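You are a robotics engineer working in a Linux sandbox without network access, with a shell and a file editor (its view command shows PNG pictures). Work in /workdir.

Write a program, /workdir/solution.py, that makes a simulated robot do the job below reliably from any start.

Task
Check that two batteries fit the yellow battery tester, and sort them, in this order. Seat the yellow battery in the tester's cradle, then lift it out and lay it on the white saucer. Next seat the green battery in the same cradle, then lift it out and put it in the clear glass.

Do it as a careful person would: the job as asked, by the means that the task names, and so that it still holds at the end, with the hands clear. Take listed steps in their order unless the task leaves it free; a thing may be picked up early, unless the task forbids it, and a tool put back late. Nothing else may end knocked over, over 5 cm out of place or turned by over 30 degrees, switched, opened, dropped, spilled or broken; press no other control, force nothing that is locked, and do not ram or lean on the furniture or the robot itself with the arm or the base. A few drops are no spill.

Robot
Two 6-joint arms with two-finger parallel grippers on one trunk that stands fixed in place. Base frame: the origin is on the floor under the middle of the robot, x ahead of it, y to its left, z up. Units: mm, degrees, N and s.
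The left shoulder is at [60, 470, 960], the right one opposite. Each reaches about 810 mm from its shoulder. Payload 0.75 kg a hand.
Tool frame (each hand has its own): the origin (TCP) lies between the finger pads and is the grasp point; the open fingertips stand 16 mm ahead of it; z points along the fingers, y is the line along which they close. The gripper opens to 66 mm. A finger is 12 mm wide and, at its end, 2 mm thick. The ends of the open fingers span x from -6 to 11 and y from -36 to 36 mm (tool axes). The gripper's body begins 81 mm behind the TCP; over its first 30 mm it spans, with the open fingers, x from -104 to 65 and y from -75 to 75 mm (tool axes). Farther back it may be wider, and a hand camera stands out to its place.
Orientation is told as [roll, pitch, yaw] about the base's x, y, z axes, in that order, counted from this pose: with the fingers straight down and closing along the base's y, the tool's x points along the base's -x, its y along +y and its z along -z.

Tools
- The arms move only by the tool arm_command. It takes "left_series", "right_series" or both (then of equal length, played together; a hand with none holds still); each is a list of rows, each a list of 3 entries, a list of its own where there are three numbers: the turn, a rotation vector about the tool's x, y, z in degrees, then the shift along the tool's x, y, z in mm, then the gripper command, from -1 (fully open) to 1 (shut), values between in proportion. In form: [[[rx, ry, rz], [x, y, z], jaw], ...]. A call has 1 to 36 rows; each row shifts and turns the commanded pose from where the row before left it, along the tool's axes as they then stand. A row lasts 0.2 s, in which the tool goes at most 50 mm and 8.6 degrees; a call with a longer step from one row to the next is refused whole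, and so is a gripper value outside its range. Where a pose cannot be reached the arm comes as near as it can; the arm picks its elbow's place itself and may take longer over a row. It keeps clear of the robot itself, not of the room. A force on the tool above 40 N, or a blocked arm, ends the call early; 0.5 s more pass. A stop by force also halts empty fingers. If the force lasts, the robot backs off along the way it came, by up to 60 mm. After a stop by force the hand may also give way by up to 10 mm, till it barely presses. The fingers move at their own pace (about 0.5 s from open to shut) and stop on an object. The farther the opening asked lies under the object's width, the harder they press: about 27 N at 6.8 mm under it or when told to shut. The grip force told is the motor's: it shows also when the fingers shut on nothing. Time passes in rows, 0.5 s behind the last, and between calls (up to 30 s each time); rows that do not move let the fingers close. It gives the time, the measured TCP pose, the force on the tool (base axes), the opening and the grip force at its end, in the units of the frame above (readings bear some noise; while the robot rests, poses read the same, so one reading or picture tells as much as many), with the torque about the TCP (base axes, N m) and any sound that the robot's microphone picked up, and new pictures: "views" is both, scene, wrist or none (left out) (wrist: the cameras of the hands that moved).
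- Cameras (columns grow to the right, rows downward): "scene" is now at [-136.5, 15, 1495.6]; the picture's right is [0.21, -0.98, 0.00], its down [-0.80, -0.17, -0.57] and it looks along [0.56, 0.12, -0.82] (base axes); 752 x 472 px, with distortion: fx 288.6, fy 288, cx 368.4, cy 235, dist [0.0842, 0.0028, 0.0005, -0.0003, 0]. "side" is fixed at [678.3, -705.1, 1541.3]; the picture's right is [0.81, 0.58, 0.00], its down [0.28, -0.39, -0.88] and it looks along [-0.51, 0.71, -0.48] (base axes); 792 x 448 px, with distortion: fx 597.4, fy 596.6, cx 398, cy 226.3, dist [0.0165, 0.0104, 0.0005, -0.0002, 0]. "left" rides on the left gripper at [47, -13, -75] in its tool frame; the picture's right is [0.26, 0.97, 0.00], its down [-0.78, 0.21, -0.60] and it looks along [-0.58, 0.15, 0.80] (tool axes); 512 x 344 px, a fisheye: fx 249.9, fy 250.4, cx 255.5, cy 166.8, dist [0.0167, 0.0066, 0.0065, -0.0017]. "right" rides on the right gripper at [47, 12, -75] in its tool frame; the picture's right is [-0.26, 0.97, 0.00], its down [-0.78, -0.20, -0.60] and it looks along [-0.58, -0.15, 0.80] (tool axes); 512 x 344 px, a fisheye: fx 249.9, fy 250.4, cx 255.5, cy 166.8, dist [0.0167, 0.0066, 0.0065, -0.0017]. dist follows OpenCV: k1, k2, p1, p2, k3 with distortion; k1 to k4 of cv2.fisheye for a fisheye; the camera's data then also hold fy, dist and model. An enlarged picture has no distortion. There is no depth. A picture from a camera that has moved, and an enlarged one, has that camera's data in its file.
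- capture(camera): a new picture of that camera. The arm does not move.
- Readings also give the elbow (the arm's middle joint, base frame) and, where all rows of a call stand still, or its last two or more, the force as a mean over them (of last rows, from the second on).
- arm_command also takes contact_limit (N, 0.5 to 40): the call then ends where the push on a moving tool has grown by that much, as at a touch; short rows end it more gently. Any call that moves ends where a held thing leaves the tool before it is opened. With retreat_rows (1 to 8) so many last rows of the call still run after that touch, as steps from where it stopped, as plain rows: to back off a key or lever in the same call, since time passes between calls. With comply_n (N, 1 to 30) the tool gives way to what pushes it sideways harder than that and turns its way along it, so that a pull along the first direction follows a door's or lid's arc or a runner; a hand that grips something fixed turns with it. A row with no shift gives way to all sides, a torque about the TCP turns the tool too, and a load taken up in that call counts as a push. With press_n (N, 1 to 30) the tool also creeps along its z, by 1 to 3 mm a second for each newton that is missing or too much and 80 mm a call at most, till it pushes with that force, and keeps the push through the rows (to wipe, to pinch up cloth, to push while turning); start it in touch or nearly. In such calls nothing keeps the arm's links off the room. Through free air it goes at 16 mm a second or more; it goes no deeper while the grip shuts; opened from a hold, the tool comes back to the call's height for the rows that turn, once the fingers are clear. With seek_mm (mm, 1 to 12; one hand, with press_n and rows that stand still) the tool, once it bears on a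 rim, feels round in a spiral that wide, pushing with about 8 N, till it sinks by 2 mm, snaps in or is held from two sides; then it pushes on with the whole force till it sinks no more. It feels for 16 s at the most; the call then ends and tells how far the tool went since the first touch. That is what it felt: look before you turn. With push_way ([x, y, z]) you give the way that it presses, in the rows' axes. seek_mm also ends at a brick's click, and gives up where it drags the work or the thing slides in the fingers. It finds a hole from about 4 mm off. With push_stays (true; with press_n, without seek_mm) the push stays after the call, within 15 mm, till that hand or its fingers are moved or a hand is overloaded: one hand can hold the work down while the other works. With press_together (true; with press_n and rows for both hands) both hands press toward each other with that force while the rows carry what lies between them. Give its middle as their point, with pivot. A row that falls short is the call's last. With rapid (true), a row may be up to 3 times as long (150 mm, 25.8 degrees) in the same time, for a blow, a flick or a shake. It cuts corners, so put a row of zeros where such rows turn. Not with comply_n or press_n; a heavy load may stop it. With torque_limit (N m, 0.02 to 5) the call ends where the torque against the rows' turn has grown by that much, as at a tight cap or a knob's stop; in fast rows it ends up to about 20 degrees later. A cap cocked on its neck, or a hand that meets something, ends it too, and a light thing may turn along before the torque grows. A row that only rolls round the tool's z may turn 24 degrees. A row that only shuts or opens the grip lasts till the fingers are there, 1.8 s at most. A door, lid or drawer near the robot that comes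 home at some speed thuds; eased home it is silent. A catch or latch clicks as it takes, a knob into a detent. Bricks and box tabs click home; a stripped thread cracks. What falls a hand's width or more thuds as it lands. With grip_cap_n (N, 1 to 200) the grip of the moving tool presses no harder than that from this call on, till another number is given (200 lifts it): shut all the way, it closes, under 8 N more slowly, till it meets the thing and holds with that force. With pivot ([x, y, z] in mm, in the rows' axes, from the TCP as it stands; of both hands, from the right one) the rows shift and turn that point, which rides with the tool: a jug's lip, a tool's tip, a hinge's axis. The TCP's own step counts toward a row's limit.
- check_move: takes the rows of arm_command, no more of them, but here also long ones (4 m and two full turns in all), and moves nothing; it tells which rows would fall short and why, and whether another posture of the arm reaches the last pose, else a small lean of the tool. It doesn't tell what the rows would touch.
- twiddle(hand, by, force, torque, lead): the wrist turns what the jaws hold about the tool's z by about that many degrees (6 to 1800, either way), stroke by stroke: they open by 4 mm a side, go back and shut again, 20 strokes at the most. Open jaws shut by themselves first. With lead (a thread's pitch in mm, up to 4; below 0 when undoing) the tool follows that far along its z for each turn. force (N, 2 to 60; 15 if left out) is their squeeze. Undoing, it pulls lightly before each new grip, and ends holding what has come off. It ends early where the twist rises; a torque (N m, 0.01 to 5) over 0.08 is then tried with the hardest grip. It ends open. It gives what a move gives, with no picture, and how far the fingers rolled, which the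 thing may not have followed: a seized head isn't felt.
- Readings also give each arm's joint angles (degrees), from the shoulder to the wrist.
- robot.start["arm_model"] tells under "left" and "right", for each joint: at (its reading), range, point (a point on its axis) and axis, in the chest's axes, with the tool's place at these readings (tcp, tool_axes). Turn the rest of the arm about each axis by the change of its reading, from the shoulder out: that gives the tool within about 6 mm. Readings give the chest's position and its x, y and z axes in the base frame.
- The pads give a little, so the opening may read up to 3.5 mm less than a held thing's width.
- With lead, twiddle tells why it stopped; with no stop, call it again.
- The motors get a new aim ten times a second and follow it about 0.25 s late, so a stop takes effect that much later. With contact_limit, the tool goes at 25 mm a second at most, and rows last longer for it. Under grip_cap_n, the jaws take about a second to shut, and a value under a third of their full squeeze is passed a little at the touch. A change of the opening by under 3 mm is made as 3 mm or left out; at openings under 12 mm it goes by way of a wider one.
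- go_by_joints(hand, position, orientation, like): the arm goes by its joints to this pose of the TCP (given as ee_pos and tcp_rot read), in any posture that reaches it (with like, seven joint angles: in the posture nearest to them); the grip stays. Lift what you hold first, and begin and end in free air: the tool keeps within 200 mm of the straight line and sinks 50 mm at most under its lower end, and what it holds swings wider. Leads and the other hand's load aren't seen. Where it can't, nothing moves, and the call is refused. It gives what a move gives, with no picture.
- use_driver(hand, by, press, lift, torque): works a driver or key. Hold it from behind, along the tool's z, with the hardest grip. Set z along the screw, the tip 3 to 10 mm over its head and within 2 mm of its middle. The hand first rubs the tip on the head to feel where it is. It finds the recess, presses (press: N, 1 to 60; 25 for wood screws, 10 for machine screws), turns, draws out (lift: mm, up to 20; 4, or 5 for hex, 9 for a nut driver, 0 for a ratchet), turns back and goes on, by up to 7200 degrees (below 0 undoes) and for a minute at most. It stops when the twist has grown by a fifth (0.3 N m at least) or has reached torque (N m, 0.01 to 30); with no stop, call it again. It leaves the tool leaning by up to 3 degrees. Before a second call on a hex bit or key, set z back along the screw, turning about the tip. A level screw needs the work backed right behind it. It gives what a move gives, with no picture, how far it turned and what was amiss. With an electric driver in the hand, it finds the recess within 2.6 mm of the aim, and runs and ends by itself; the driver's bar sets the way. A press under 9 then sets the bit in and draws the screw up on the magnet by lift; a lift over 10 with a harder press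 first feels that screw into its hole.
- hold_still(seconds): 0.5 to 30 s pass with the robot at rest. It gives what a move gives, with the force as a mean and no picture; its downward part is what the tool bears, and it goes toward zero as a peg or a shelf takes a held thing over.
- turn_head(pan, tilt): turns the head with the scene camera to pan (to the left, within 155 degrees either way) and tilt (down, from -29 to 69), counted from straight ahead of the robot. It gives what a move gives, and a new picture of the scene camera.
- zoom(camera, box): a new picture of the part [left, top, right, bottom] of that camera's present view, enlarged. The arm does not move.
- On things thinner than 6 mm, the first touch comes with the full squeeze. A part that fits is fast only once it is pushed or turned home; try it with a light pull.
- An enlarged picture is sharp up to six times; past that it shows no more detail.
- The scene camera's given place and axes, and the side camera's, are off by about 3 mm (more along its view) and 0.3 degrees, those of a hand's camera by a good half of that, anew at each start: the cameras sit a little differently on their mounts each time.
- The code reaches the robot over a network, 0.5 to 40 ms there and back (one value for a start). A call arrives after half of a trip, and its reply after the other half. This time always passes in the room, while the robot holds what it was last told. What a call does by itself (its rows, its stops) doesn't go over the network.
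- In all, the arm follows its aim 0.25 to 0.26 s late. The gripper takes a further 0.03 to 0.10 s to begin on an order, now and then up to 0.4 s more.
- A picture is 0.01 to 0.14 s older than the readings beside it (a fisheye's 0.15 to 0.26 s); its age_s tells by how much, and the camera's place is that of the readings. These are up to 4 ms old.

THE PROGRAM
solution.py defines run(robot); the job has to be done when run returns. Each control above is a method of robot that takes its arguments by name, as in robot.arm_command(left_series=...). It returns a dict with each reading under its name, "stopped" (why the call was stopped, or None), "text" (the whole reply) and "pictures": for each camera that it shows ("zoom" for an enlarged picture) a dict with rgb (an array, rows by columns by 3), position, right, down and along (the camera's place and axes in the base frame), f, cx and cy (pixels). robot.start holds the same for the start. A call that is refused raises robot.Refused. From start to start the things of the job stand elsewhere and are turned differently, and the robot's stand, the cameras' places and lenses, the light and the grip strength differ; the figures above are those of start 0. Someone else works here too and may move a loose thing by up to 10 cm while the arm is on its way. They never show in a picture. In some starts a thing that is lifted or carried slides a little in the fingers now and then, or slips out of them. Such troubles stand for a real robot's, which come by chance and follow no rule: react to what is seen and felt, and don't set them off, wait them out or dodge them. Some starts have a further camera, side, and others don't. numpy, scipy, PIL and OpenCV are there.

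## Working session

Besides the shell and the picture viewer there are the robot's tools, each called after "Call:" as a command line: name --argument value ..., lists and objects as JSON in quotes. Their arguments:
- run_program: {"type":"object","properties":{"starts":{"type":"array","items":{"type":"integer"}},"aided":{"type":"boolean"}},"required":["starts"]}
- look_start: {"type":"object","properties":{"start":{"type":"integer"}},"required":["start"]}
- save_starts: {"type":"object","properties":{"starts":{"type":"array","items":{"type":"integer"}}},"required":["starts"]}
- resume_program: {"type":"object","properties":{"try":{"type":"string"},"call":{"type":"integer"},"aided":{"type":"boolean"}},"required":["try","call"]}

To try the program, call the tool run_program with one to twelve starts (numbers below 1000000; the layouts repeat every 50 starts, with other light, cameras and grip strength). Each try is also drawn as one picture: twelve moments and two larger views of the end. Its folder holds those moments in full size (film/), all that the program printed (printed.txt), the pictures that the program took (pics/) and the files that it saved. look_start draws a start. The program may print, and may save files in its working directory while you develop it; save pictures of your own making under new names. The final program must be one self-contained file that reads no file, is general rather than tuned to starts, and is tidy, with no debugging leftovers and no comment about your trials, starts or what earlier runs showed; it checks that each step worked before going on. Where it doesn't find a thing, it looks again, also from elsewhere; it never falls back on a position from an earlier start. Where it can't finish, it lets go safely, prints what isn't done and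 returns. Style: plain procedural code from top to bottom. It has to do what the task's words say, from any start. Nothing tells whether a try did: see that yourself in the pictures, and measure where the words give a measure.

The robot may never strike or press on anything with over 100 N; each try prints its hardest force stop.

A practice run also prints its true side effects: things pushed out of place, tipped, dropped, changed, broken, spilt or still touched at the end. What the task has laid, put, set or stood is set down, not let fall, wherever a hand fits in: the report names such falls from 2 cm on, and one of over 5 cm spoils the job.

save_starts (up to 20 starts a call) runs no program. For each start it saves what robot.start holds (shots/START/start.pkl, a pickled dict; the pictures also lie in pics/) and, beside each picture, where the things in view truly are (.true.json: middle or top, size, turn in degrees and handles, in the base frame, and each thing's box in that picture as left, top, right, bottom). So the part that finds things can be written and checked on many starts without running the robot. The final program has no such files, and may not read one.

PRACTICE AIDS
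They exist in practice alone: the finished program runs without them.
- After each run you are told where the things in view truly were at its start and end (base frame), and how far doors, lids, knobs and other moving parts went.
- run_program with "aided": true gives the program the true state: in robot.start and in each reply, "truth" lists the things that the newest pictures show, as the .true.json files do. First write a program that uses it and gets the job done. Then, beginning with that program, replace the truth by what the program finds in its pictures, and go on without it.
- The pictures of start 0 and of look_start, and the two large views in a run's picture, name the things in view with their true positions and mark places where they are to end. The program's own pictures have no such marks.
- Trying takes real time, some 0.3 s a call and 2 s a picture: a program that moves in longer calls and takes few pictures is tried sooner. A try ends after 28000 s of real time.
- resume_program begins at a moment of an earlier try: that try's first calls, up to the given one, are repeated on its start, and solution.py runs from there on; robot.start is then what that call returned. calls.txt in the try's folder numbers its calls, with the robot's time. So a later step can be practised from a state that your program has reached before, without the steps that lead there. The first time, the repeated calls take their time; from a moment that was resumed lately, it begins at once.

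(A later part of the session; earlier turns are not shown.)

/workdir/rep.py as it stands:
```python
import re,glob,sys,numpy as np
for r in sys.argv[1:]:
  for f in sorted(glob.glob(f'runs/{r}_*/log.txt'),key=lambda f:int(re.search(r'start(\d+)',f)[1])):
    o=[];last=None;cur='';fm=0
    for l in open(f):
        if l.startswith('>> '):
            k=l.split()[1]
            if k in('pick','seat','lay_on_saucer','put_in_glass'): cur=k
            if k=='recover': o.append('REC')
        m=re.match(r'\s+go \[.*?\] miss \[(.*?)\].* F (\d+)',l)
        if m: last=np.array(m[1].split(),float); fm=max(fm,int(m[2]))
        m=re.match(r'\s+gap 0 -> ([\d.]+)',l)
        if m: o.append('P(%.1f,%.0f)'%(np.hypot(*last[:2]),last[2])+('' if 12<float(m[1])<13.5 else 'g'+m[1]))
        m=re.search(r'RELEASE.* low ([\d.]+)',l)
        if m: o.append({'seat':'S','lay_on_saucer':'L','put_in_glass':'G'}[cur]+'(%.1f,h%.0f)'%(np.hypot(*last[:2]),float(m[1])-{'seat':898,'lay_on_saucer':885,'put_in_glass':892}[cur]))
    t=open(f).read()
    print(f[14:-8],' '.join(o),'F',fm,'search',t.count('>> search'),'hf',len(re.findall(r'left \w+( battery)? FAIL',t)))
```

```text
truly, parts that move: encoder enter key slides from 0 (shut) to 2 (open) mm: -0 at the start, -0 to -0 on the way, -0 at the end; encoder nine key slides from 0 (shut) to 2 (open) mm: -0 at the start, -0 to -0 on the way, -0 at the end; encoder zero key slides from 0 (shut) to 2 (open) mm: -0 at the start, -0 to -0 on the way, -0 at the end; encoder six key slides from 0 (shut) to 2 (open) mm: -0 at the start, -0 to -0 on the way, -0 at the end; encoder eight key slides from 0 (shut) to 2 (open) mm: -0 at the start, -0 to -0 on the way, -0 at the end; encoder clear key slides from 0 (shut) to 2 (open) mm: -0 at the start, -0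 to -0 on the way, -0 at the end; battery test button slides from 0 (shut) to 2 (open) mm: -0 at the start, -0 to -0 on the way, -0 at the end; encoder five key slides from 0 (shut) to 2 (open) mm: -0 at the start, -0 to -0 on the way, -0 at the end
Done

start 7408: the program ran to its end; ended at 158 s after 123 calls; force stops 0; side effects: none; picture: runs/029_start7408/film.png
truly, at the start (base frame, mm): rechargeable battery middle [294.0, 224.0, 887.0], turned 125.0 degrees; battery tester cradle top [352.0, 200.0, 898.0], turned 0.0 degrees; saucer middle [409.0, 15.0, 889.0], turned -173.0 degrees; rechargeable battery middle [233.0, 211.0, 887.0], turned -72.0 degrees; water glass middle [366.0, 314.0, 926.0], turned 19.0 degrees; encoder enter key middle [404.0, 493.0, 917.0], slid to -0.0 (shut 0.0, open 2.0); encoder zero key middle [404.0, 518.0, 917.0], slid to -0.0 (shut 0.0, open 2.0); encoder nine key middle [427.0, 493.0, 917.0], slid to -0.0 (shut 0.0, open 2.0); returned key card middle [278.0, 510.0, 880.0], turned -98.0 degrees; encoder eight key middle [427.0, 518.0, 917.0], slid to -0.0 (shut 0.0, open 2.0); encoder clear key middle [404.0, 543.0, 917.0], slid to -0.0 (shut 0.0, open 2.0); encoder six key middle [450.0, 493.0, 917.0], slid to -0.0 (shut 0.0, open 2.0); encoder seven key middle [427.0, 543.0, 917.0], slid to -0.0 (shut 0.0, open 2.0); encoder five key middle [450.0, 518.0, 917.0], slid to -0.0 (shut 0.0, open 2.0); encoder three key middle [473.0, 493.0, 917.0], slid to -0.0 (shut 0.0, open 2.0); battery test button middle [392.0, 200.0, 900.0], slid to -0.0 (shut 0.0, open 2.0)
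truly, at the end (base frame, mm): rechargeable battery middle [408.0, 13.0, 892.0], turned 40.0 degrees; battery tester cradle top [355.0, 200.0, 898.0], turned 0.0 degrees; saucer middle [409.0, 15.0, 889.0], turned -173.0 degrees; rechargeable battery middle [366.0, 313.0, 900.0], turned -57.0 degrees; water glass middle [366.0, 314.0, 926.0], turned 19.0 degrees; encoder enter key middle [404.0, 493.0, 917.0], slid to -0.0 (shut 0.0, open 2.0); encoder nine key middle [427.0, 493.0, 917.0], slid to -0.0 (shut 0.0, open 2.0); encoder zero key middle [404.0, 518.0, 917.0], slid to -0.0 (shut 0.0, open 2.0); encoder eight key middle [427.0, 518.0, 917.0], slid to -0.0 (shut 0.0, open 2.0); encoder six key middle [450.0, 493.0, 917.0], slid to -0.0 (shut 0.0, open 2.0); encoder clear key middle [404.0, 543.0, 917.0], slid to -0.0 (shut 0.0, open 2.0); encoder five key middle [450.0, 518.0, 917.0], slid to -0.0 (shut 0.0, open 2.0); encoder seven key middle [427.0, 543.0, 917.0], slid to -0.0 (shut 0.0, open 2.0); encoder three key middle [473.0, 493.0, 917.0], slid to -0.0 (shut 0.0, open 2.0); returned key card middle [278.0, 510.0, 880.0], turned -98.0 degrees; encoder four key middle [450.0, 543.0, 917.0], slid to -0.0 (shut 0.0, open 2.0)
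truly, parts that move: encoder enter key slides from 0 (shut) to 2 (open) mm: -0 at the start, -0 to -0 on the way, -0 at the end; encoder zero key slides from 0 (shut) to 2 (open) mm: -0 at the start, -0 to -0 on the way, -0 at the end; encoder nine key slides from 0 (shut) to 2 (open) mm: -0 at the start, -0 to -0 on the way, -0 at the end; encoder eight key slides from 0 (shut) to 2 (open) mm: -0 at the start, -0 to -0 on the way, -0 at the end; encoder clear key slides from 0 (shut) to 2 (open) mm: -0 at the start, -0 to -0 on the way, -0 at the end; encoder six key slides from 0 (shut) to 2 (open) mm: -0 at the start, -0 to -0 on the way, -0 at the end; encoder seven key slides from 0 (shut) to 2 (open) mm: -0 at the start, -0 to -0 on the way, -0 at the end; encoder five key slides from 0 (shut) to 2 (open) mm: -0 at the start, -0 to -0 on the way, -0 at the end
Done

start 7546: the program ran to its end; ended at 152 s after 117 calls; force stops 0; side effects: none; picture: runs/029_start7546/film.png
truly, at the start (base frame, mm): rechargeable battery middle [268.0, 28.0, 887.0], turned -49.0 degrees; battery tester cradle top [352.0, 150.0, 898.0], turned 0.0 degrees; saucer middle [425.0, -55.0, 889.0], turned -75.0 degrees; rechargeable battery middle [260.0, 169.0, 887.0], turned 135.0 degrees; water glass middle [328.0, 312.0, 926.0], turned 137.0 degrees; battery test button middle [392.0, 150.0, 900.0], slid to -0.0 (shut 0.0, open 2.0); battery tester middle [390.0, 150.0, 893.0], turned -90.0 degrees; encoder enter key middle [404.0, 443.0, 917.0], slid to -0.0 (shut 0.0, open 2.0); encoder nine key middle [427.0, 443.0, 917.0], slid to -0.0 (shut 0.0, open 2.0); returned key card middle [278.0, 460.0, 880.0], turned -98.0 degrees; encoder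 zero key middle [404.0, 468.0, 917.0], slid to -0.0 (shut 0.0, open 2.0); encoder six key middle [450.0, 443.0, 917.0], slid to -0.0 (shut 0.0, open 2.0); encoder eight key middle [427.0, 468.0, 917.0], slid to -0.0 (shut 0.0, open 2.0); encoder three key middle [473.0, 443.0, 917.0], slid to -0.0 (shut 0.0, open 2.0); encoder clear key middle [404.0, 493.0, 917.0], slid to -0.0 (shut 0.0, open 2.0); encoder five key middle [450.0, 468.0, 917.0], slid to -0.0 (shut 0.0, open 2.0)
truly, at the end (base frame, mm): rechargeable battery middle [425.0, -55.0, 892.0], turned -141.0 degrees; battery tester cradle top [347.0, 150.0, 898.0], turned 0.0 degrees; saucer middle [425.0, -55.0, 889.0], turned -75.0 degrees; rechargeable battery middle [329.0, 312.0, 896.0], turned 121.0 degrees; water glass middle [328.0, 312.0, 926.0], turned 137.0 degrees; encoder enter key middle [404.0, 443.0, 917.0], slid to -0.0 (shut 0.0, open 2.0); encoder zero key middle [404.0, 468.0, 917.0], slid to -0.0 (shut 0.0, open 2.0); encoder nine key middle [427.0, 443.0, 917.0], slid to -0.0 (shut 0.0, open 2.0); encoder clear key middle [404.0, 493.0, 917.0], slid to -0.0 (shut 0.0, open 2.0); encoder eight key middle [427.0, 468.0, 917.0], slid to -0.0 (shut 0.0, open 2.0); encoder seven key middle [427.0, 493.0, 917.0], slid to -0.0 (shut 0.0, open 2.0); encoder six key middle [450.0, 443.0, 917.0], slid to -0.0 (shut 0.0, open 2.0); encoder five key middle [450.0, 468.0, 917.0], slid to -0.0 (shut 0.0, open 2.0); encoder four key middle [450.0, 493.0, 917.0], slid to -0.0 (shut 0.0, open 2.0); encoder three key middle [473.0, 443.0, 917.0], slid to -0.0 (shut 0.0, open 2.0); returned key card middle [278.0, 460.0, 880.0], turned -98.0 degrees
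truly, parts that move: battery test button slides from 0 (shut) to 2 (open) mm: -0 at the start, -0 to -0 on the way, -0 at the end; encoder enter key slides from 0 (shut) to 2 (open) mm: -0 at the start, -0 to -0 on the way, -0 at the end; encoder nine key slides from 0 (shut) to 2 (open) mm: -0 at the start, -0 to -0 on the way, -0 at the end; encoder zero key slides from 0 (shut) to 2 (open) mm: -0 at the start, -0 to -0 on the way, -0 at the end; encoder six key slides from 0 (shut) to 2 (open) mm: -0 at the start, -0 to -0 on the way, -0 at the end; encoder eight key slides from 0 (shut) to 2 (open) mm: -0 at the start, -0 to -0 on the way, -0 at the end; encoder three key slides from 0 (shut) to 2 (open) mm: -0 at the start, -0 to -0 on the way, -0 at the end; encoder clear key slides from 0 (shut) to 2 (open) mm: -0 at the start, -0 to -0 on the way, -0 at the end
Done

start 7635: the program ran to its end; ended at 194 s after 162 calls; force stops 0; side effects: none; picture: runs/029_start7635/film.png
truly, at the start (base frame, mm): rechargeable battery middle [229.0, 81.0, 887.0], turned 83.0 degrees; battery tester cradle top [352.0, 150.0, 898.0], turned 0.0 degrees; saucer middle [290.0, -118.0, 889.0], turned -20.0 degrees; rechargeable battery middle [327.0, 249.0, 887.0], turned -121.0 degrees; water glass middle [297.0, 334.0, 926.0], turned -63.0 degrees; battery test button middle [392.0, 150.0, 900.0], slid to -0.0 (shut 0.0, open 2.0); encoder enter key middle [404.0, 443.0, 917.0], slid to -0.0 (shut 0.0, open 2.0); battery tester middle [390.0, 150.0, 893.0], turned -90.0 degrees; encoder nine key middle [427.0, 443.0, 917.0], slid to -0.0 (shut 0.0, open 2.0); encoder zero key middle [404.0, 468.0, 917.0], slid to -0.0 (shut 0.0, open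 2.0); encoder six key middle [450.0, 443.0, 917.0], slid to -0.0 (shut 0.0, open 2.0); encoder eight key middle [427.0, 468.0, 917.0], slid to -0.0 (shut 0.0, open 2.0); returned key card middle [278.0, 460.0, 880.0], turned -98.0 degrees; encoder three key middle [473.0, 443.0, 917.0], slid to -0.0 (shut 0.0, open 2.0); encoder clear key middle [404.0, 493.0, 917.0], slid to -0.0 (shut 0.0, open 2.0); encoder five key middle [450.0, 468.0, 917.0], slid to -0.0 (shut 0.0, open 2.0)
truly, at the end (base frame, mm): rechargeable battery middle [289.0, -120.0, 892.0], turned 20.0 degrees; battery tester cradle top [355.0, 149.0, 898.0], turned 0.0 degrees; saucer middle [290.0, -118.0, 889.0], turned -20.0 degrees; rechargeable battery middle [298.0, 334.0, 898.0], turned -123.0 degrees; water glass middle [297.0, 334.0, 926.0], turned -64.0 degrees; encoder enter key middle [404.0, 443.0, 917.0], slid to -0.0 (shut 0.0, open 2.0); encoder zero key middle [404.0, 468.0, 917.0], slid to -0.0 (shut 0.0, open 2.0); encoder nine key middle [427.0, 443.0, 917.0], slid to -0.0 (shut 0.0, open 2.0); encoder clear key middle [404.0, 493.0, 917.0], slid to -0.0 (shut 0.0, open 2.0); encoder eight key middle [427.0, 468.0, 917.0], slid to -0.0 (shut 0.0, open 2.0); encoder seven key middle [427.0, 493.0, 917.0], slid to -0.0 (shut 0.0, open 2.0); encoder six key middle [450.0, 443.0, 917.0], slid to -0.0 (shut 0.0, open 2.0); encoder five key middle [450.0, 468.0, 917.0], slid to -0.0 (shut 0.0, open 2.0); encoder four key middle [450.0, 493.0, 917.0], slid to -0.0 (shut 0.0, open 2.0); encoder three key middle [473.0, 443.0, 917.0], slid to -0.0 (shut 0.0, open 2.0); encoder two key middle [473.0, 468.0, 917.0], slid to -0.0 (shut 0.0, open 2.0)
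truly, parts that move: battery test button slides from 0 (shut) to 2 (open) mm: -0 at the start, -0 to -0 on the way, -0 at the end; encoder enter key slides from 0 (shut) to 2 (open) mm: -0 at the start, -0 to -0 on the way, -0 at the end; encoder nine key slides from 0 (shut) to 2 (open) mm: -0 at the start, -0 to -0 on the way, -0 at the end; encoder zero key slides from 0 (shut) to 2 (open) mm: -0 at the start, -0 to -0 on the way, -0 at the end; encoder six key slides from 0 (shut) to 2 (open) mm: -0 at the start, -0 to -0 on the way, -0 at the end; encoder eight key slides from 0 (shut) to 2 (open) mm: -0 at the start, -0 to -0 on the way, -0 at the end; encoder three key slides from 0 (shut) to 2 (open) mm: -0 at the start, -0 to -0 on the way, -0 at the end; encoder clear key slides from 0 (shut) to 2 (open) mm: -0 at the start, -0 to -0 on the way, -0 at the end
Trying again: the yellow battery was not where it had been seen
Trying again: the yellow battery slipped out of the fingers
Done

start 7727: the program ran to its end; ended at 162 s after 129 calls; force stops 0; side effects: none; picture: runs/029_start7727/film.png
truly, at the start (base frame, mm): rechargeable battery middle [281.0, 74.0, 887.0], turned 110.0 degrees; battery tester cradle top [402.0, 100.0, 898.0], turned 0.0 degrees; saucer middle [396.0, -195.0, 889.0], turned 89.0 degrees; rechargeable battery middle [293.0, 198.0, 887.0], turned -111.0 degrees; water glass middle [483.0, 256.0, 926.0], turned -80.0 degrees; battery test button middle [442.0, 100.0, 900.0], slid to -0.0 (shut 0.0, open 2.0); battery tester middle [440.0, 100.0, 893.0], turned -90.0 degrees; encoder enter key middle [454.0, 393.0, 917.0], slid to -0.0 (shut 0.0, open 2.0); returned key card middle [328.0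, 410.0, 880.0], turned -98.0 degrees; encoder nine key middle [477.0, 393.0, 917.0], slid to -0.0 (shut 0.0, open 2.0); encoder zero key middle [454.0, 418.0, 917.0], slid to -0.0 (shut 0.0, open 2.0); encoder six key middle [500.0, 393.0, 917.0], slid to -0.0 (shut 0.0, open 2.0); encoder eight key middle [477.0, 418.0, 917.0], slid to -0.0 (shut 0.0, open 2.0); encoder clear key middle [454.0, 443.0, 917.0], slid to -0.0 (shut 0.0, open 2.0); encoder five key middle [500.0, 418.0, 917.0], slid to -0.0 (shut 0.0, open 2.0); encoder three key middle [523.0, 393.0, 917.0], slid to -0.0 (shut 0.0, open 2.0)
truly, at the end (base frame, mm): rechargeable battery middle [393.0, -189.0, 892.0], turned 28.0 degrees; battery tester cradle top [401.0, 101.0, 898.0], turned -2.0 degrees; saucer middle [396.0, -195.0, 889.0], turned 89.0 degrees; rechargeable battery middle [485.0, 256.0, 905.0], turned -112.0 degrees; water glass middle [483.0, 256.0, 926.0], turned -80.0 degrees; encoder zero key middle [454.0, 418.0, 917.0], slid to -0.0 (shut 0.0, open 2.0); encoder clear key middle [454.0, 443.0, 917.0], slid to -0.0 (shut 0.0, open 2.0); encoder enter key middle [454.0, 393.0, 917.0], slid to -0.0 (shut 0.0, open 2.0); encoder eight key middle [477.0, 418.0, 917.0], slid to -0.0 (shut 0.0, open 2.0); returned key card middle [328.0, 410.0, 880.0], turned -98.0 degrees; encoder seven key middle [477.0, 443.0, 917.0], slid to -0.0 (shut 0.0, open 2.0); encoder nine key middle [477.0, 393.0, 917.0], slid to -0.0 (shut 0.0, open 2.0); encoder five key middle [500.0, 418.0, 917.0], slid to -0.0 (shut 0.0, open 2.0); encoder four key middle [500.0, 443.0, 917.0], slid to -0.0 (shut 0.0, open 2.0); encoder six key middle [500.0, 393.0, 917.0], slid to -0.0 (shut 0.0, open 2.0);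 blank key card middle [338.0, 520.0, 880.0], turned -85.0 degrees
truly, parts that move: battery test button slides from 0 (shut) to 2 (open) mm: -0 at the start, -0 to -0 on the way, -0 at the end; encoder enter key slides from 0 (shut) to 2 (open) mm: -0 at the start, -0 to -0 on the way, -0 at the end; encoder nine key slides from 0 (shut) to 2 (open) mm: -0 at the start, -0 to -0 on the way, -0 at the end; encoder zero key slides from 0 (shut) to 2 (open) mm: -0 at the start, -0 to -0 on the way, -0 at the end; encoder six key slides from 0 (shut) to 2 (open) mm: -0 at the start, -0 to -0 on the way, -0 at the end; encoder eight key slides from 0 (shut) to 2 (open) mm: -0 at the start, -0 to -0 on the way, -0 at the end; encoder clear key slides from 0 (shut) to 2 (open) mm: -0 at the start, -0 to -0 on the way, -0 at the end; encoder five key slides from 0 (shut) to 2 (open) mm: -0 at the start, -0 to -0 on the way, -0 at the end
Done

start 7804: the program ran to its end; ended at 160 s after 123 calls; force stops 0; side effects: none; picture: runs/029_start7804/film.png
truly, at the start (base frame, mm): rechargeable battery middle [236.0, 226.0, 887.0], turned -41.0 degrees; battery tester cradle top [352.0, 200.0, 898.0], turned 0.0 degrees; saucer middle [295.0, -62.0, 889.0], turned 136.0 degrees; rechargeable battery middle [293.0, 266.0, 887.0], turned 59.0 degrees; water glass middle [319.0, 375.0, 926.0], turned 28.0 degrees; battery test button middle [392.0, 200.0, 900.0], slid to -0.0 (shut 0.0, open 2.0); battery tester middle [390.0, 200.0, 893.0], turned -90.0 degrees; encoder enter key middle [404.0, 493.0, 917.0], slid to -0.0 (shut 0.0, open 2.0); encoder nine key middle [427.0, 493.0, 917.0], slid to -0.0 (shut 0.0, open 2.0); returned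 key card middle [278.0, 510.0, 880.0], turned -98.0 degrees; encoder zero key middle [404.0, 518.0, 917.0], slid to -0.0 (shut 0.0, open 2.0); encoder six key middle [450.0, 493.0, 917.0], slid to -0.0 (shut 0.0, open 2.0); encoder eight key middle [427.0, 518.0, 917.0], slid to -0.0 (shut 0.0, open 2.0); encoder clear key middle [404.0, 543.0, 917.0], slid to -0.0 (shut 0.0, open 2.0); encoder three key middle [473.0, 493.0, 917.0], slid to -0.0 (shut 0.0, open 2.0); encoder five key middle [450.0, 518.0, 917.0], slid to -0.0 (shut 0.0, open 2.0)
truly, at the end (base frame, mm): rechargeable battery middle [295.0, -60.0, 892.0], turned -161.0 degrees; battery tester cradle top [347.0, 200.0, 898.0], turned 0.0 degrees; saucer middle [295.0, -62.0, 889.0], turned 136.0 degrees; rechargeable battery middle [319.0, 374.0, 900.0], turned 141.0 degrees; water glass middle [319.0, 375.0, 926.0], turned 28.0 degrees; encoder enter key middle [404.0, 493.0, 917.0], slid to -0.0 (shut 0.0, open 2.0); encoder nine key middle [427.0, 493.0, 917.0], slid to -0.0 (shut 0.0, open 2.0); encoder zero key middle [404.0, 518.0, 917.0], slid to -0.0 (shut 0.0, open 2.0); encoder eight key middle [427.0, 518.0, 917.0], slid to -0.0 (shut 0.0, open 2.0); encoder six key middle [450.0, 493.0, 917.0], slid to -0.0 (shut 0.0, open 2.0); encoder clear key middle [404.0, 543.0, 917.0], slid to -0.0 (shut 0.0, open 2.0); encoder five key middle [450.0, 518.0, 917.0], slid to -0.0 (shut 0.0, open 2.0); encoder seven key middle [427.0, 543.0, 917.0], slid to -0.0 (shut 0.0, open 2.0); encoder three key middle [473.0, 493.0, 917.0], slid to -0.0 (shut 0.0, open 2.0); encoder two key middle [473.0, 518.0, 917.0], slid to -0.0 (shut 0.0, open 2.0); encoder four key middle [450.0, 543.0, 917.0], slid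 to -0.0 (shut 0.0, open 2.0)
truly, parts that move: battery test button slides from 0 (shut) to 2 (open) mm: -0 at the start, -0 to -0 on the way, -0 at the end; encoder enter key slides from 0 (shut) to 2 (open) mm: -0 at the start, -0 to -0 on the way, -0 at the end; encoder nine key slides from 0 (shut) to 2 (open) mm: -0 at the start, -0 to -0 on the way, -0 at the end; encoder zero key slides from 0 (shut) to 2 (open) mm: -0 at the start, -0 to -0 on the way, -0 at the end; encoder six key slides from 0 (shut) to 2 (open) mm: -0 at the start, -0 to -0 on the way, -0 at the end; encoder eight key slides from 0 (shut) to 2 (open) mm: -0 at the start, -0 to -0 on the way, -0 at the end; encoder clear key slides from 0 (shut) to 2 (open) mm: -0 at the start, -0 to -0 on the way, -0 at the end; encoder three key slides from 0 (shut) to 2 (open) mm: -0 at the start, -0 to -0 on the way, -0 at the end
Done
```

View /workdir/runs/029_start7635/film.png

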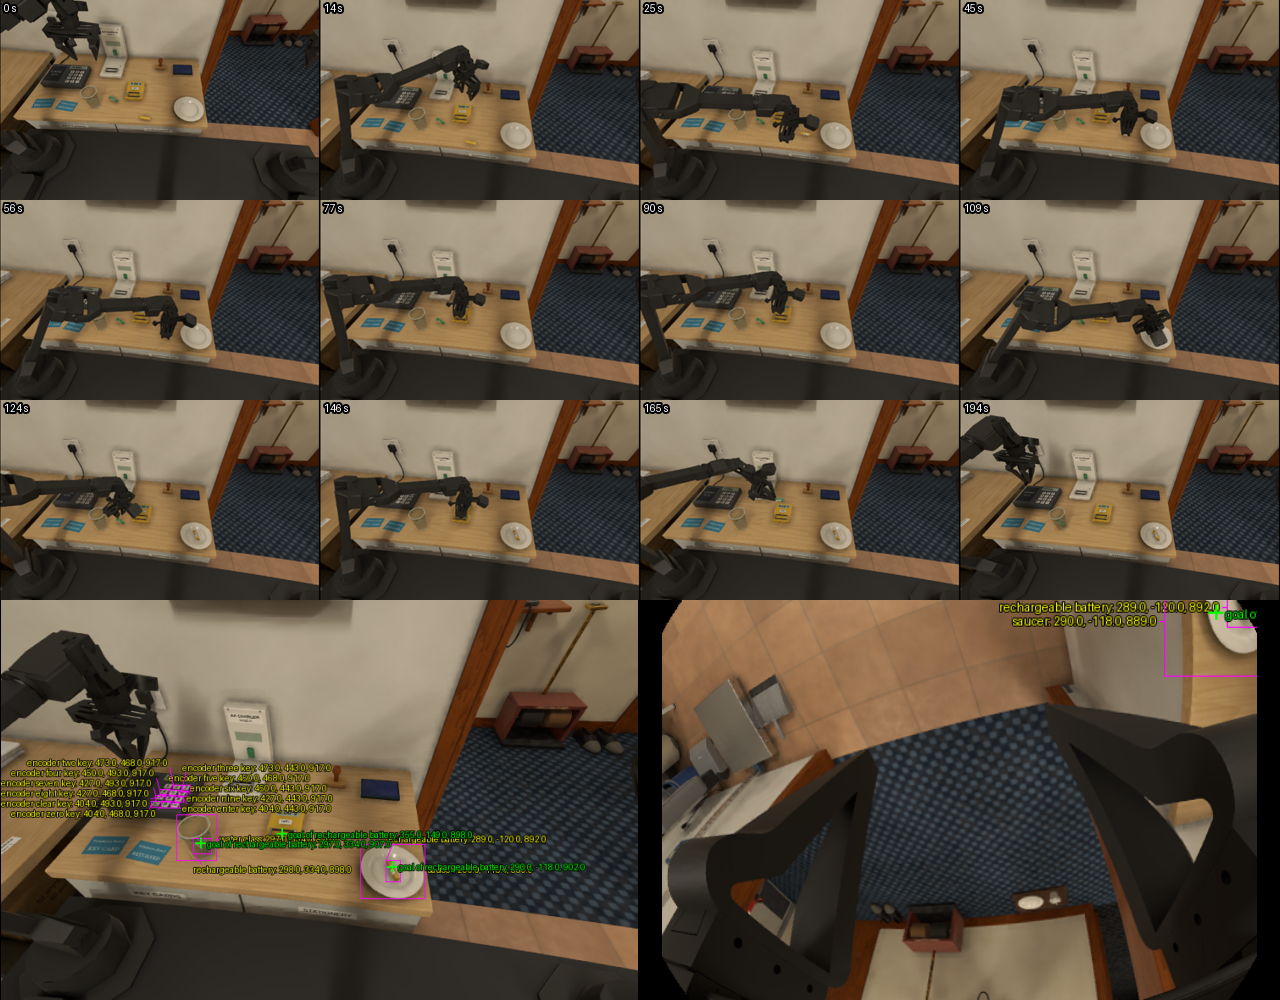

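```bash
cd /workdir && python rep.py 029 | cut -c1-220 | head -80
```

```text
7001 P(1.6,-1) S(0.3,h3) P(1.2,-3) L(0.4,h2) P(0.9,0) S(0.4,h4) P(1.3,-4) G(0.8,h11) F 27 search 5 hf 0
7013 P(1.1,-1) S(1.0,h8) P(0.5,-3) L(1.2,h5) P(0.8,-0) REC P(0.6,-1) S(1.7,h5) P(0.9,-4) G(0.8,h15) F 28 search 11 hf 0
7039 P(2.3,0) S(1.6,h8) P(4.2,-6) L(0.5,h9) P(0.3,-0) S(1.3,h5) P(1.5,-8) G(1.3,h33) F 33 search 11 hf 1
7043 P(0.7,-1) S(1.8,h6) P(1.4,-3) L(0.4,h3) P(1.2,-0) S(0.5,h4) P(1.3,-4) G(2.3,h16) F 32 search 11 hf 1
7122 P(0.7,2) S(0.5,h8) P(0.8,-3) L(0.4,h3) P(0.9,-0) S(1.2,h4) P(0.9,-4) G(0.7,h14) F 21 search 8 hf 1
7230 P(0.6,0) S(1.5,h6) P(1.7,-3) L(0.5,h2) P(1.2,-0) S(0.9,h3) P(1.0,-4) G(1.1,h15) F 25 search 9 hf 0
7317 P(3.3,-1) S(1.2,h3) P(1.4,-3) L(0.8,h3) P(1.1,1) S(1.1,h7) P(1.8,-4) G(1.0,h10) F 24 search 8 hf 0
7408 P(0.5,0) S(1.3,h6) P(1.4,-3) L(1.9,h3) P(2.8,-1) S(1.9,h5) P(0.6,-4) G(1.6,h10) F 25 search 8 hf 0
7546 P(0.9,1) S(0.5,h5) P(0.3,-3) L(1.2,h5) P(1.2,-1) S(1.2,h5) P(0.4,-4) G(1.2,h14) F 27 search 8 hf 0
7635 REC P(2.0,-0) REC P(0.6,-1) S(1.5,h2) P(2.6,-3) L(1.3,h2) P(0.1,-0) S(1.1,h4) P(0.7,-4) G(0.3,h15) F 19 search 15 hf 3
7727 P(1.3,0) S(0.3,h5) P(0.5,-3) L(0.4,h7) P(0.7,-0) S(0.8,h4) P(0.8,-3) G(1.0,h18) F 36 search 12 hf 1
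7804 P(0.4,-1) S(1.1,h4) P(1.5,-3) L(0.7,h2) P(0.4,0) S(1.2,h5) P(0.6,-3) G(1.5,h17) F 16 search 7 hf 0
```

```bash
cd /workdir && cp core.py solution.py && cp core.py core_029.py && python - <<'E'
import ast,re
s=open('solution.py').read(); t=ast.parse(s)
defs=[n.name for n in t.body if isinstance(n,ast.FunctionDef)]
for n in t.body:
    if isinstance(n,ast.Assign):
        defs+=[x.id for tg in n.targets for x in ast.walk(tg) if isinstance(x,ast.Name)]
print('unused',[d for d in defs if len(re.findall(r'\b'+d+r'\b',s))<2])
print('open/pickle/truth',re.findall(r'open\(|pickle|truth',s))
print(max(map(len,s.split('\n'))))
E
grep -n "#" solution.py | cut -c1-150
```

```text
unused ['run']
open/pickle/truth []
128
25:# Where the tester is looked for, in the base's axes, and where the other things are, in the tester's.
27:# Where the left hand goes to look round: x and y from the middle of the area's near edge, height, and turn of the wrist.
33:# The tester's parts about the middle of the cradle's floor: middle, half size, rounding, edge directions, yellow or not.
46:# Sections of a finger in the tool frame: z, x from and to, y from and to (counted from half the opening).
49:# Boxes round the rail, the two camera housings and the wrist, in the tool frame.
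56:# How far the hand may roll about a battery's axis; in the wide rolls its lower finger scoops along the ground.
58:# Reaches from the shoulder to the wrist, and to a battery that a leaning hand can still take.
60:# With a straighter elbow the joints' friction alone reads as a force that stops the arm.
70:# ---------------------------------------------------------------- geometry
126:# ---------------------------------------------------------------- outlines: points and outward normals, seen from an eye
191:# ---------------------------------------------------------------- pictures
280:    # The seventh unknown is how far blur puts all edges out of place.
300:# ---------------------------------------------------------------- the arms' kinematics
364:# ---------------------------------------------------------------- what is known of the arms, the cameras and the things
530:# ---------------------------------------------------------------- finding things
669:# ---------------------------------------------------------------- room for the hand
736:# ---------------------------------------------------------------- moving
900:# ---------------------------------------------------------------- taking a battery
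916:        # A leaning hand that is to lower the battery end first takes it near the other end.
999:# ---------------------------------------------------------------- putting a battery down
1024:    # Just short of the tester, the battery stands out against the counter.
1040:        # The fingertips are caught between the rails and would lift the tester.
1151:# ---------------------------------------------------------------- the job
```

Call:
run_program --starts '[8002,8111,8219,8324,8431,8537,8641,8748,8806,8915,9028,9133]'

```text
start 8002: the program ran to its end; ended at 159 s after 126 calls; force stops 0; side effects: none; picture: runs/030_start8002/film.png
truly, at the start (base frame, mm): rechargeable battery middle [243.0, 9.0, 887.0], turned -54.0 degrees; battery tester cradle top [352.0, 150.0, 898.0], turned 0.0 degrees; saucer middle [319.0, -141.0, 889.0], turned 174.0 degrees; rechargeable battery middle [241.0, 183.0, 887.0], turned -92.0 degrees; water glass middle [406.0, 290.0, 926.0], turned -38.0 degrees; battery test button middle [392.0, 150.0, 900.0], slid to -0.0 (shut 0.0, open 2.0); battery tester middle [390.0, 150.0, 893.0], turned -90.0 degrees; encoder enter key middle [404.0, 443.0, 917.0], slid to -0.0 (shut 0.0, open 2.0); encoder nine key middle [427.0, 443.0, 917.0], slid to -0.0 (shut 0.0, open 2.0); encoder zero key middle [404.0, 468.0, 917.0], slid to -0.0 (shut 0.0, open 2.0); encoder six key middle [450.0, 443.0, 917.0], slid to -0.0 (shut 0.0, open 2.0); encoder eight key middle [427.0, 468.0, 917.0], slid to -0.0 (shut 0.0, open 2.0); returned key card middle [278.0, 460.0, 880.0], turned -98.0 degrees; encoder three key middle [473.0, 443.0, 917.0], slid to -0.0 (shut 0.0, open 2.0); encoder clear key middle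 [404.0, 493.0, 917.0], slid to -0.0 (shut 0.0, open 2.0); encoder five key middle [450.0, 468.0, 917.0], slid to -0.0 (shut 0.0, open 2.0)
truly, at the end (base frame, mm): rechargeable battery middle [317.0, -140.0, 892.0], turned -158.0 degrees; battery tester cradle top [358.0, 150.0, 898.0], turned 0.0 degrees; saucer middle [319.0, -141.0, 889.0], turned 174.0 degrees; rechargeable battery middle [407.0, 290.0, 900.0], turned -60.0 degrees; water glass middle [407.0, 290.0, 926.0], turned -39.0 degrees; encoder enter key middle [404.0, 443.0, 917.0], slid to -0.0 (shut 0.0, open 2.0); encoder zero key middle [404.0, 468.0, 917.0], slid to -0.0 (shut 0.0, open 2.0); encoder clear key middle [404.0, 493.0, 917.0], slid to -0.0 (shut 0.0, open 2.0); encoder nine key middle [427.0, 443.0, 917.0], slid to -0.0 (shut 0.0, open 2.0); encoder eight key middle [427.0, 468.0, 917.0], slid to -0.0 (shut 0.0, open 2.0); encoder seven key middle [427.0, 493.0, 917.0], slid to -0.0 (shut 0.0, open 2.0); encoder six key middle [450.0, 443.0, 917.0], slid to -0.0 (shut 0.0, open 2.0); encoder five key middle [450.0, 468.0, 917.0], slid to -0.0 (shut 0.0, open 2.0); encoder four key middle [450.0, 493.0, 917.0], slid to -0.0 (shut 0.0, open 2.0); returned key card middle [278.0, 460.0, 880.0], turned -98.0 degrees; encoder three key middle [473.0, 443.0, 917.0], slid to -0.0 (shut 0.0, open 2.0)
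truly, parts that move: battery test button slides from 0 (shut) to 2 (open) mm: -0 at the start, -0 to -0 on the way, -0 at the end; encoder enter key slides from 0 (shut) to 2 (open) mm: -0 at the start, -0 to -0 on the way, -0 at the end; encoder nine key slides from 0 (shut) to 2 (open) mm: -0 at the start, -0 to -0 on the way, -0 at the end; encoder zero key slides from 0 (shut) to 2 (open) mm: -0 at the start, -0 to -0 on the way, -0 at the end; encoder six key slides from 0 (shut) to 2 (open) mm: -0 at the start, -0 to -0 on the way, -0 at the end; encoder eight key slides from 0 (shut) to 2 (open) mm: -0 at the start, -0 to -0 on the way, -0 at the end; encoder three key slides from 0 (shut) to 2 (open) mm: -0 at the start, -0 to -0 on the way, -0 at the end; encoder clear key slides from 0 (shut) to 2 (open) mm: -0 at the start, -0 to -0 on the way, -0 at the end
Done: both batteries fit the tester; the yellow one is on the saucer and the green one in the glass.

start 8111: the program ran to its end; ended at 164 s after 135 calls; force stops 0; side effects: none; picture: runs/030_start8111/film.png
truly, at the start (base frame, mm): rechargeable battery middle [350.0, 60.0, 887.0], turned -83.0 degrees; battery tester cradle top [402.0, 100.0, 898.0], turned 0.0 degrees; saucer middle [464.0, -95.0, 889.0], turned -149.0 degrees; rechargeable battery middle [298.0, 161.0, 887.0], turned 143.0 degrees; water glass middle [406.0, 229.0, 926.0], turned -1.0 degrees; battery test button middle [442.0, 100.0, 900.0], slid to -0.0 (shut 0.0, open 2.0); battery tester middle [440.0, 100.0, 893.0], turned -90.0 degrees; returned key card middle [328.0, 410.0, 880.0], turned -98.0 degrees; encoder enter key middle [454.0, 393.0, 917.0], slid to -0.0 (shut 0.0, open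 2.0); encoder nine key middle [477.0, 393.0, 917.0], slid to -0.0 (shut 0.0, open 2.0); encoder zero key middle [454.0, 418.0, 917.0], slid to -0.0 (shut 0.0, open 2.0); encoder eight key middle [477.0, 418.0, 917.0], slid to -0.0 (shut 0.0, open 2.0); encoder six key middle [500.0, 393.0, 917.0], slid to -0.0 (shut 0.0, open 2.0); encoder clear key middle [454.0, 443.0, 917.0], slid to -0.0 (shut 0.0, open 2.0); encoder five key middle [500.0, 418.0, 917.0], slid to -0.0 (shut 0.0, open 2.0); encoder three key middle [523.0, 393.0, 917.0], slid to -0.0 (shut 0.0, open 2.0)
truly, at the end (base frame, mm): rechargeable battery middle [467.0, -97.0, 892.0], turned -140.0 degrees; battery tester cradle top [406.0, 100.0, 898.0], turned 0.0 degrees; saucer middle [464.0, -95.0, 889.0], turned -149.0 degrees; rechargeable battery middle [407.0, 230.0, 903.0], turned -62.0 degrees; water glass middle [406.0, 229.0, 926.0], turned 0.0 degrees; encoder zero key middle [454.0, 418.0, 917.0], slid to -0.0 (shut 0.0, open 2.0); encoder clear key middle [454.0, 443.0, 917.0], slid to -0.0 (shut 0.0, open 2.0); encoder enter key middle [454.0, 393.0, 917.0], slid to -0.0 (shut 0.0, open 2.0); returned key card middle [328.0, 410.0, 880.0], turned -98.0 degrees; encoder eight key middle [477.0, 418.0, 917.0], slid to -0.0 (shut 0.0, open 2.0); encoder seven key middle [477.0, 443.0, 917.0], slid to -0.0 (shut 0.0, open 2.0); encoder nine key middle [477.0, 393.0, 917.0], slid to -0.0 (shut 0.0, open 2.0); encoder five key middle [500.0, 418.0, 917.0], slid to -0.0 (shut 0.0, open 2.0); blank key card middle [338.0, 520.0, 880.0], turned -85.0 degrees; encoder four key middle [500.0, 443.0, 917.0], slid to -0.0 (shut 0.0, open 2.0); encoder six key middle [500.0, 393.0, 917.0], slid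 to -0.0 (shut 0.0, open 2.0)
truly, parts that move: battery test button slides from 0 (shut) to 2 (open) mm: -0 at the start, -0 to -0 on the way, -0 at the end; encoder enter key slides from 0 (shut) to 2 (open) mm: -0 at the start, -0 to -0 on the way, -0 at the end; encoder nine key slides from 0 (shut) to 2 (open) mm: -0 at the start, -0 to -0 on the way, -0 at the end; encoder zero key slides from 0 (shut) to 2 (open) mm: -0 at the start, -0 to -0 on the way, -0 at the end; encoder eight key slides from 0 (shut) to 2 (open) mm: -0 at the start, -0 to -0 on the way, -0 at the end; encoder six key slides from 0 (shut) to 2 (open) mm: -0 at the start, -0 to -0 on the way, -0 at the end; encoder clear key slides from 0 (shut) to 2 (open) mm: -0 at the start, -0 to -0 on the way, -0 at the end; encoder five key slides from 0 (shut) to 2 (open) mm: -0 at the start, -0 to -0 on the way, -0 at the end
Done: both batteries fit the tester; the yellow one is on the saucer and the green one in the glass.

start 8219: the program ran to its end; ended at 157 s after 122 calls; force stops 0; side effects: none; picture: runs/030_start8219/film.png
truly, at the start (base frame, mm): rechargeable battery middle [289.0, 102.0, 887.0], turned -9.0 degrees; battery tester cradle top [402.0, 200.0, 898.0], turned 0.0 degrees; saucer middle [427.0, -55.0, 889.0], turned 113.0 degrees; rechargeable battery middle [300.0, 270.0, 887.0], turned -60.0 degrees; water glass middle [480.0, 384.0, 926.0], turned 111.0 degrees; battery test button middle [442.0, 200.0, 900.0], slid to -0.0 (shut 0.0, open 2.0); battery tester middle [440.0, 200.0, 893.0], turned -90.0 degrees; encoder enter key middle [454.0, 493.0, 917.0], slid to -0.0 (shut 0.0, open 2.0); returned key card middle [328.0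, 510.0, 880.0], turned -98.0 degrees; encoder nine key middle [477.0, 493.0, 917.0], slid to -0.0 (shut 0.0, open 2.0); encoder zero key middle [454.0, 518.0, 917.0], slid to -0.0 (shut 0.0, open 2.0); encoder six key middle [500.0, 493.0, 917.0], slid to -0.0 (shut 0.0, open 2.0); encoder eight key middle [477.0, 518.0, 917.0], slid to -0.0 (shut 0.0, open 2.0); encoder clear key middle [454.0, 543.0, 917.0], slid to -0.0 (shut 0.0, open 2.0); encoder three key middle [523.0, 493.0, 917.0], slid to -0.0 (shut 0.0, open 2.0); encoder five key middle [500.0, 518.0, 917.0], slid to -0.0 (shut 0.0, open 2.0)
truly, at the end (base frame, mm): rechargeable battery middle [420.0, -44.0, 892.0], turned 40.0 degrees; battery tester cradle top [401.0, 201.0, 898.0], turned -1.0 degrees; saucer middle [427.0, -55.0, 889.0], turned 113.0 degrees; rechargeable battery middle [481.0, 385.0, 896.0], turned -39.0 degrees; water glass middle [480.0, 384.0, 926.0], turned 111.0 degrees; encoder enter key middle [454.0, 493.0, 917.0], slid to -0.0 (shut 0.0, open 2.0); encoder zero key middle [454.0, 518.0, 917.0], slid to -0.0 (shut 0.0, open 2.0); encoder nine key middle [477.0, 493.0, 917.0], slid to -0.0 (shut 0.0, open 2.0); returned key card middle [328.0, 510.0, 880.0], turned -98.0 degrees; encoder clear key middle [454.0, 543.0, 917.0], slid to -0.0 (shut 0.0, open 2.0); encoder eight key middle [477.0, 518.0, 917.0], slid to -0.0 (shut 0.0, open 2.0); encoder six key middle [500.0, 493.0, 917.0], slid to -0.0 (shut 0.0, open 2.0); encoder seven key middle [477.0, 543.0, 917.0], slid to -0.0 (shut 0.0, open 2.0); encoder five key middle [500.0, 518.0, 917.0], slid to -0.0 (shut 0.0, open 2.0); encoder three key middle [523.0, 493.0, 917.0], slid to -0.0 (shut 0.0, open 2.0); encoder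 four key middle [500.0, 543.0, 917.0], slid to -0.0 (shut 0.0, open 2.0)
truly, parts that move: battery test button slides from 0 (shut) to 2 (open) mm: -0 at the start, -0 to -0 on the way, -0 at the end; encoder enter key slides from 0 (shut) to 2 (open) mm: -0 at the start, -0 to -0 on the way, -0 at the end; encoder nine key slides from 0 (shut) to 2 (open) mm: -0 at the start, -0 to -0 on the way, -0 at the end; encoder zero key slides from 0 (shut) to 2 (open) mm: -0 at the start, -0 to -0 on the way, -0 at the end; encoder six key slides from 0 (shut) to 2 (open) mm: -0 at the start, -0 to -0 on the way, -0 at the end; encoder eight key slides from 0 (shut) to 2 (open) mm: -0 at the start, -0 to -0 on the way, -0 at the end; encoder clear key slides from 0 (shut) to 2 (open) mm: -0 at the start, -0 to -0 on the way, -0 at the end; encoder three key slides from 0 (shut) to 2 (open) mm: -0 at the start, -0 to -0 on the way, -0 at the end
Done: both batteries fit the tester; the yellow one is on the saucer and the green one in the glass.

start 8324: the program ran to its end; ended at 198 s after 159 calls; force stops 0; side effects: none; picture: runs/030_start8324/film.png
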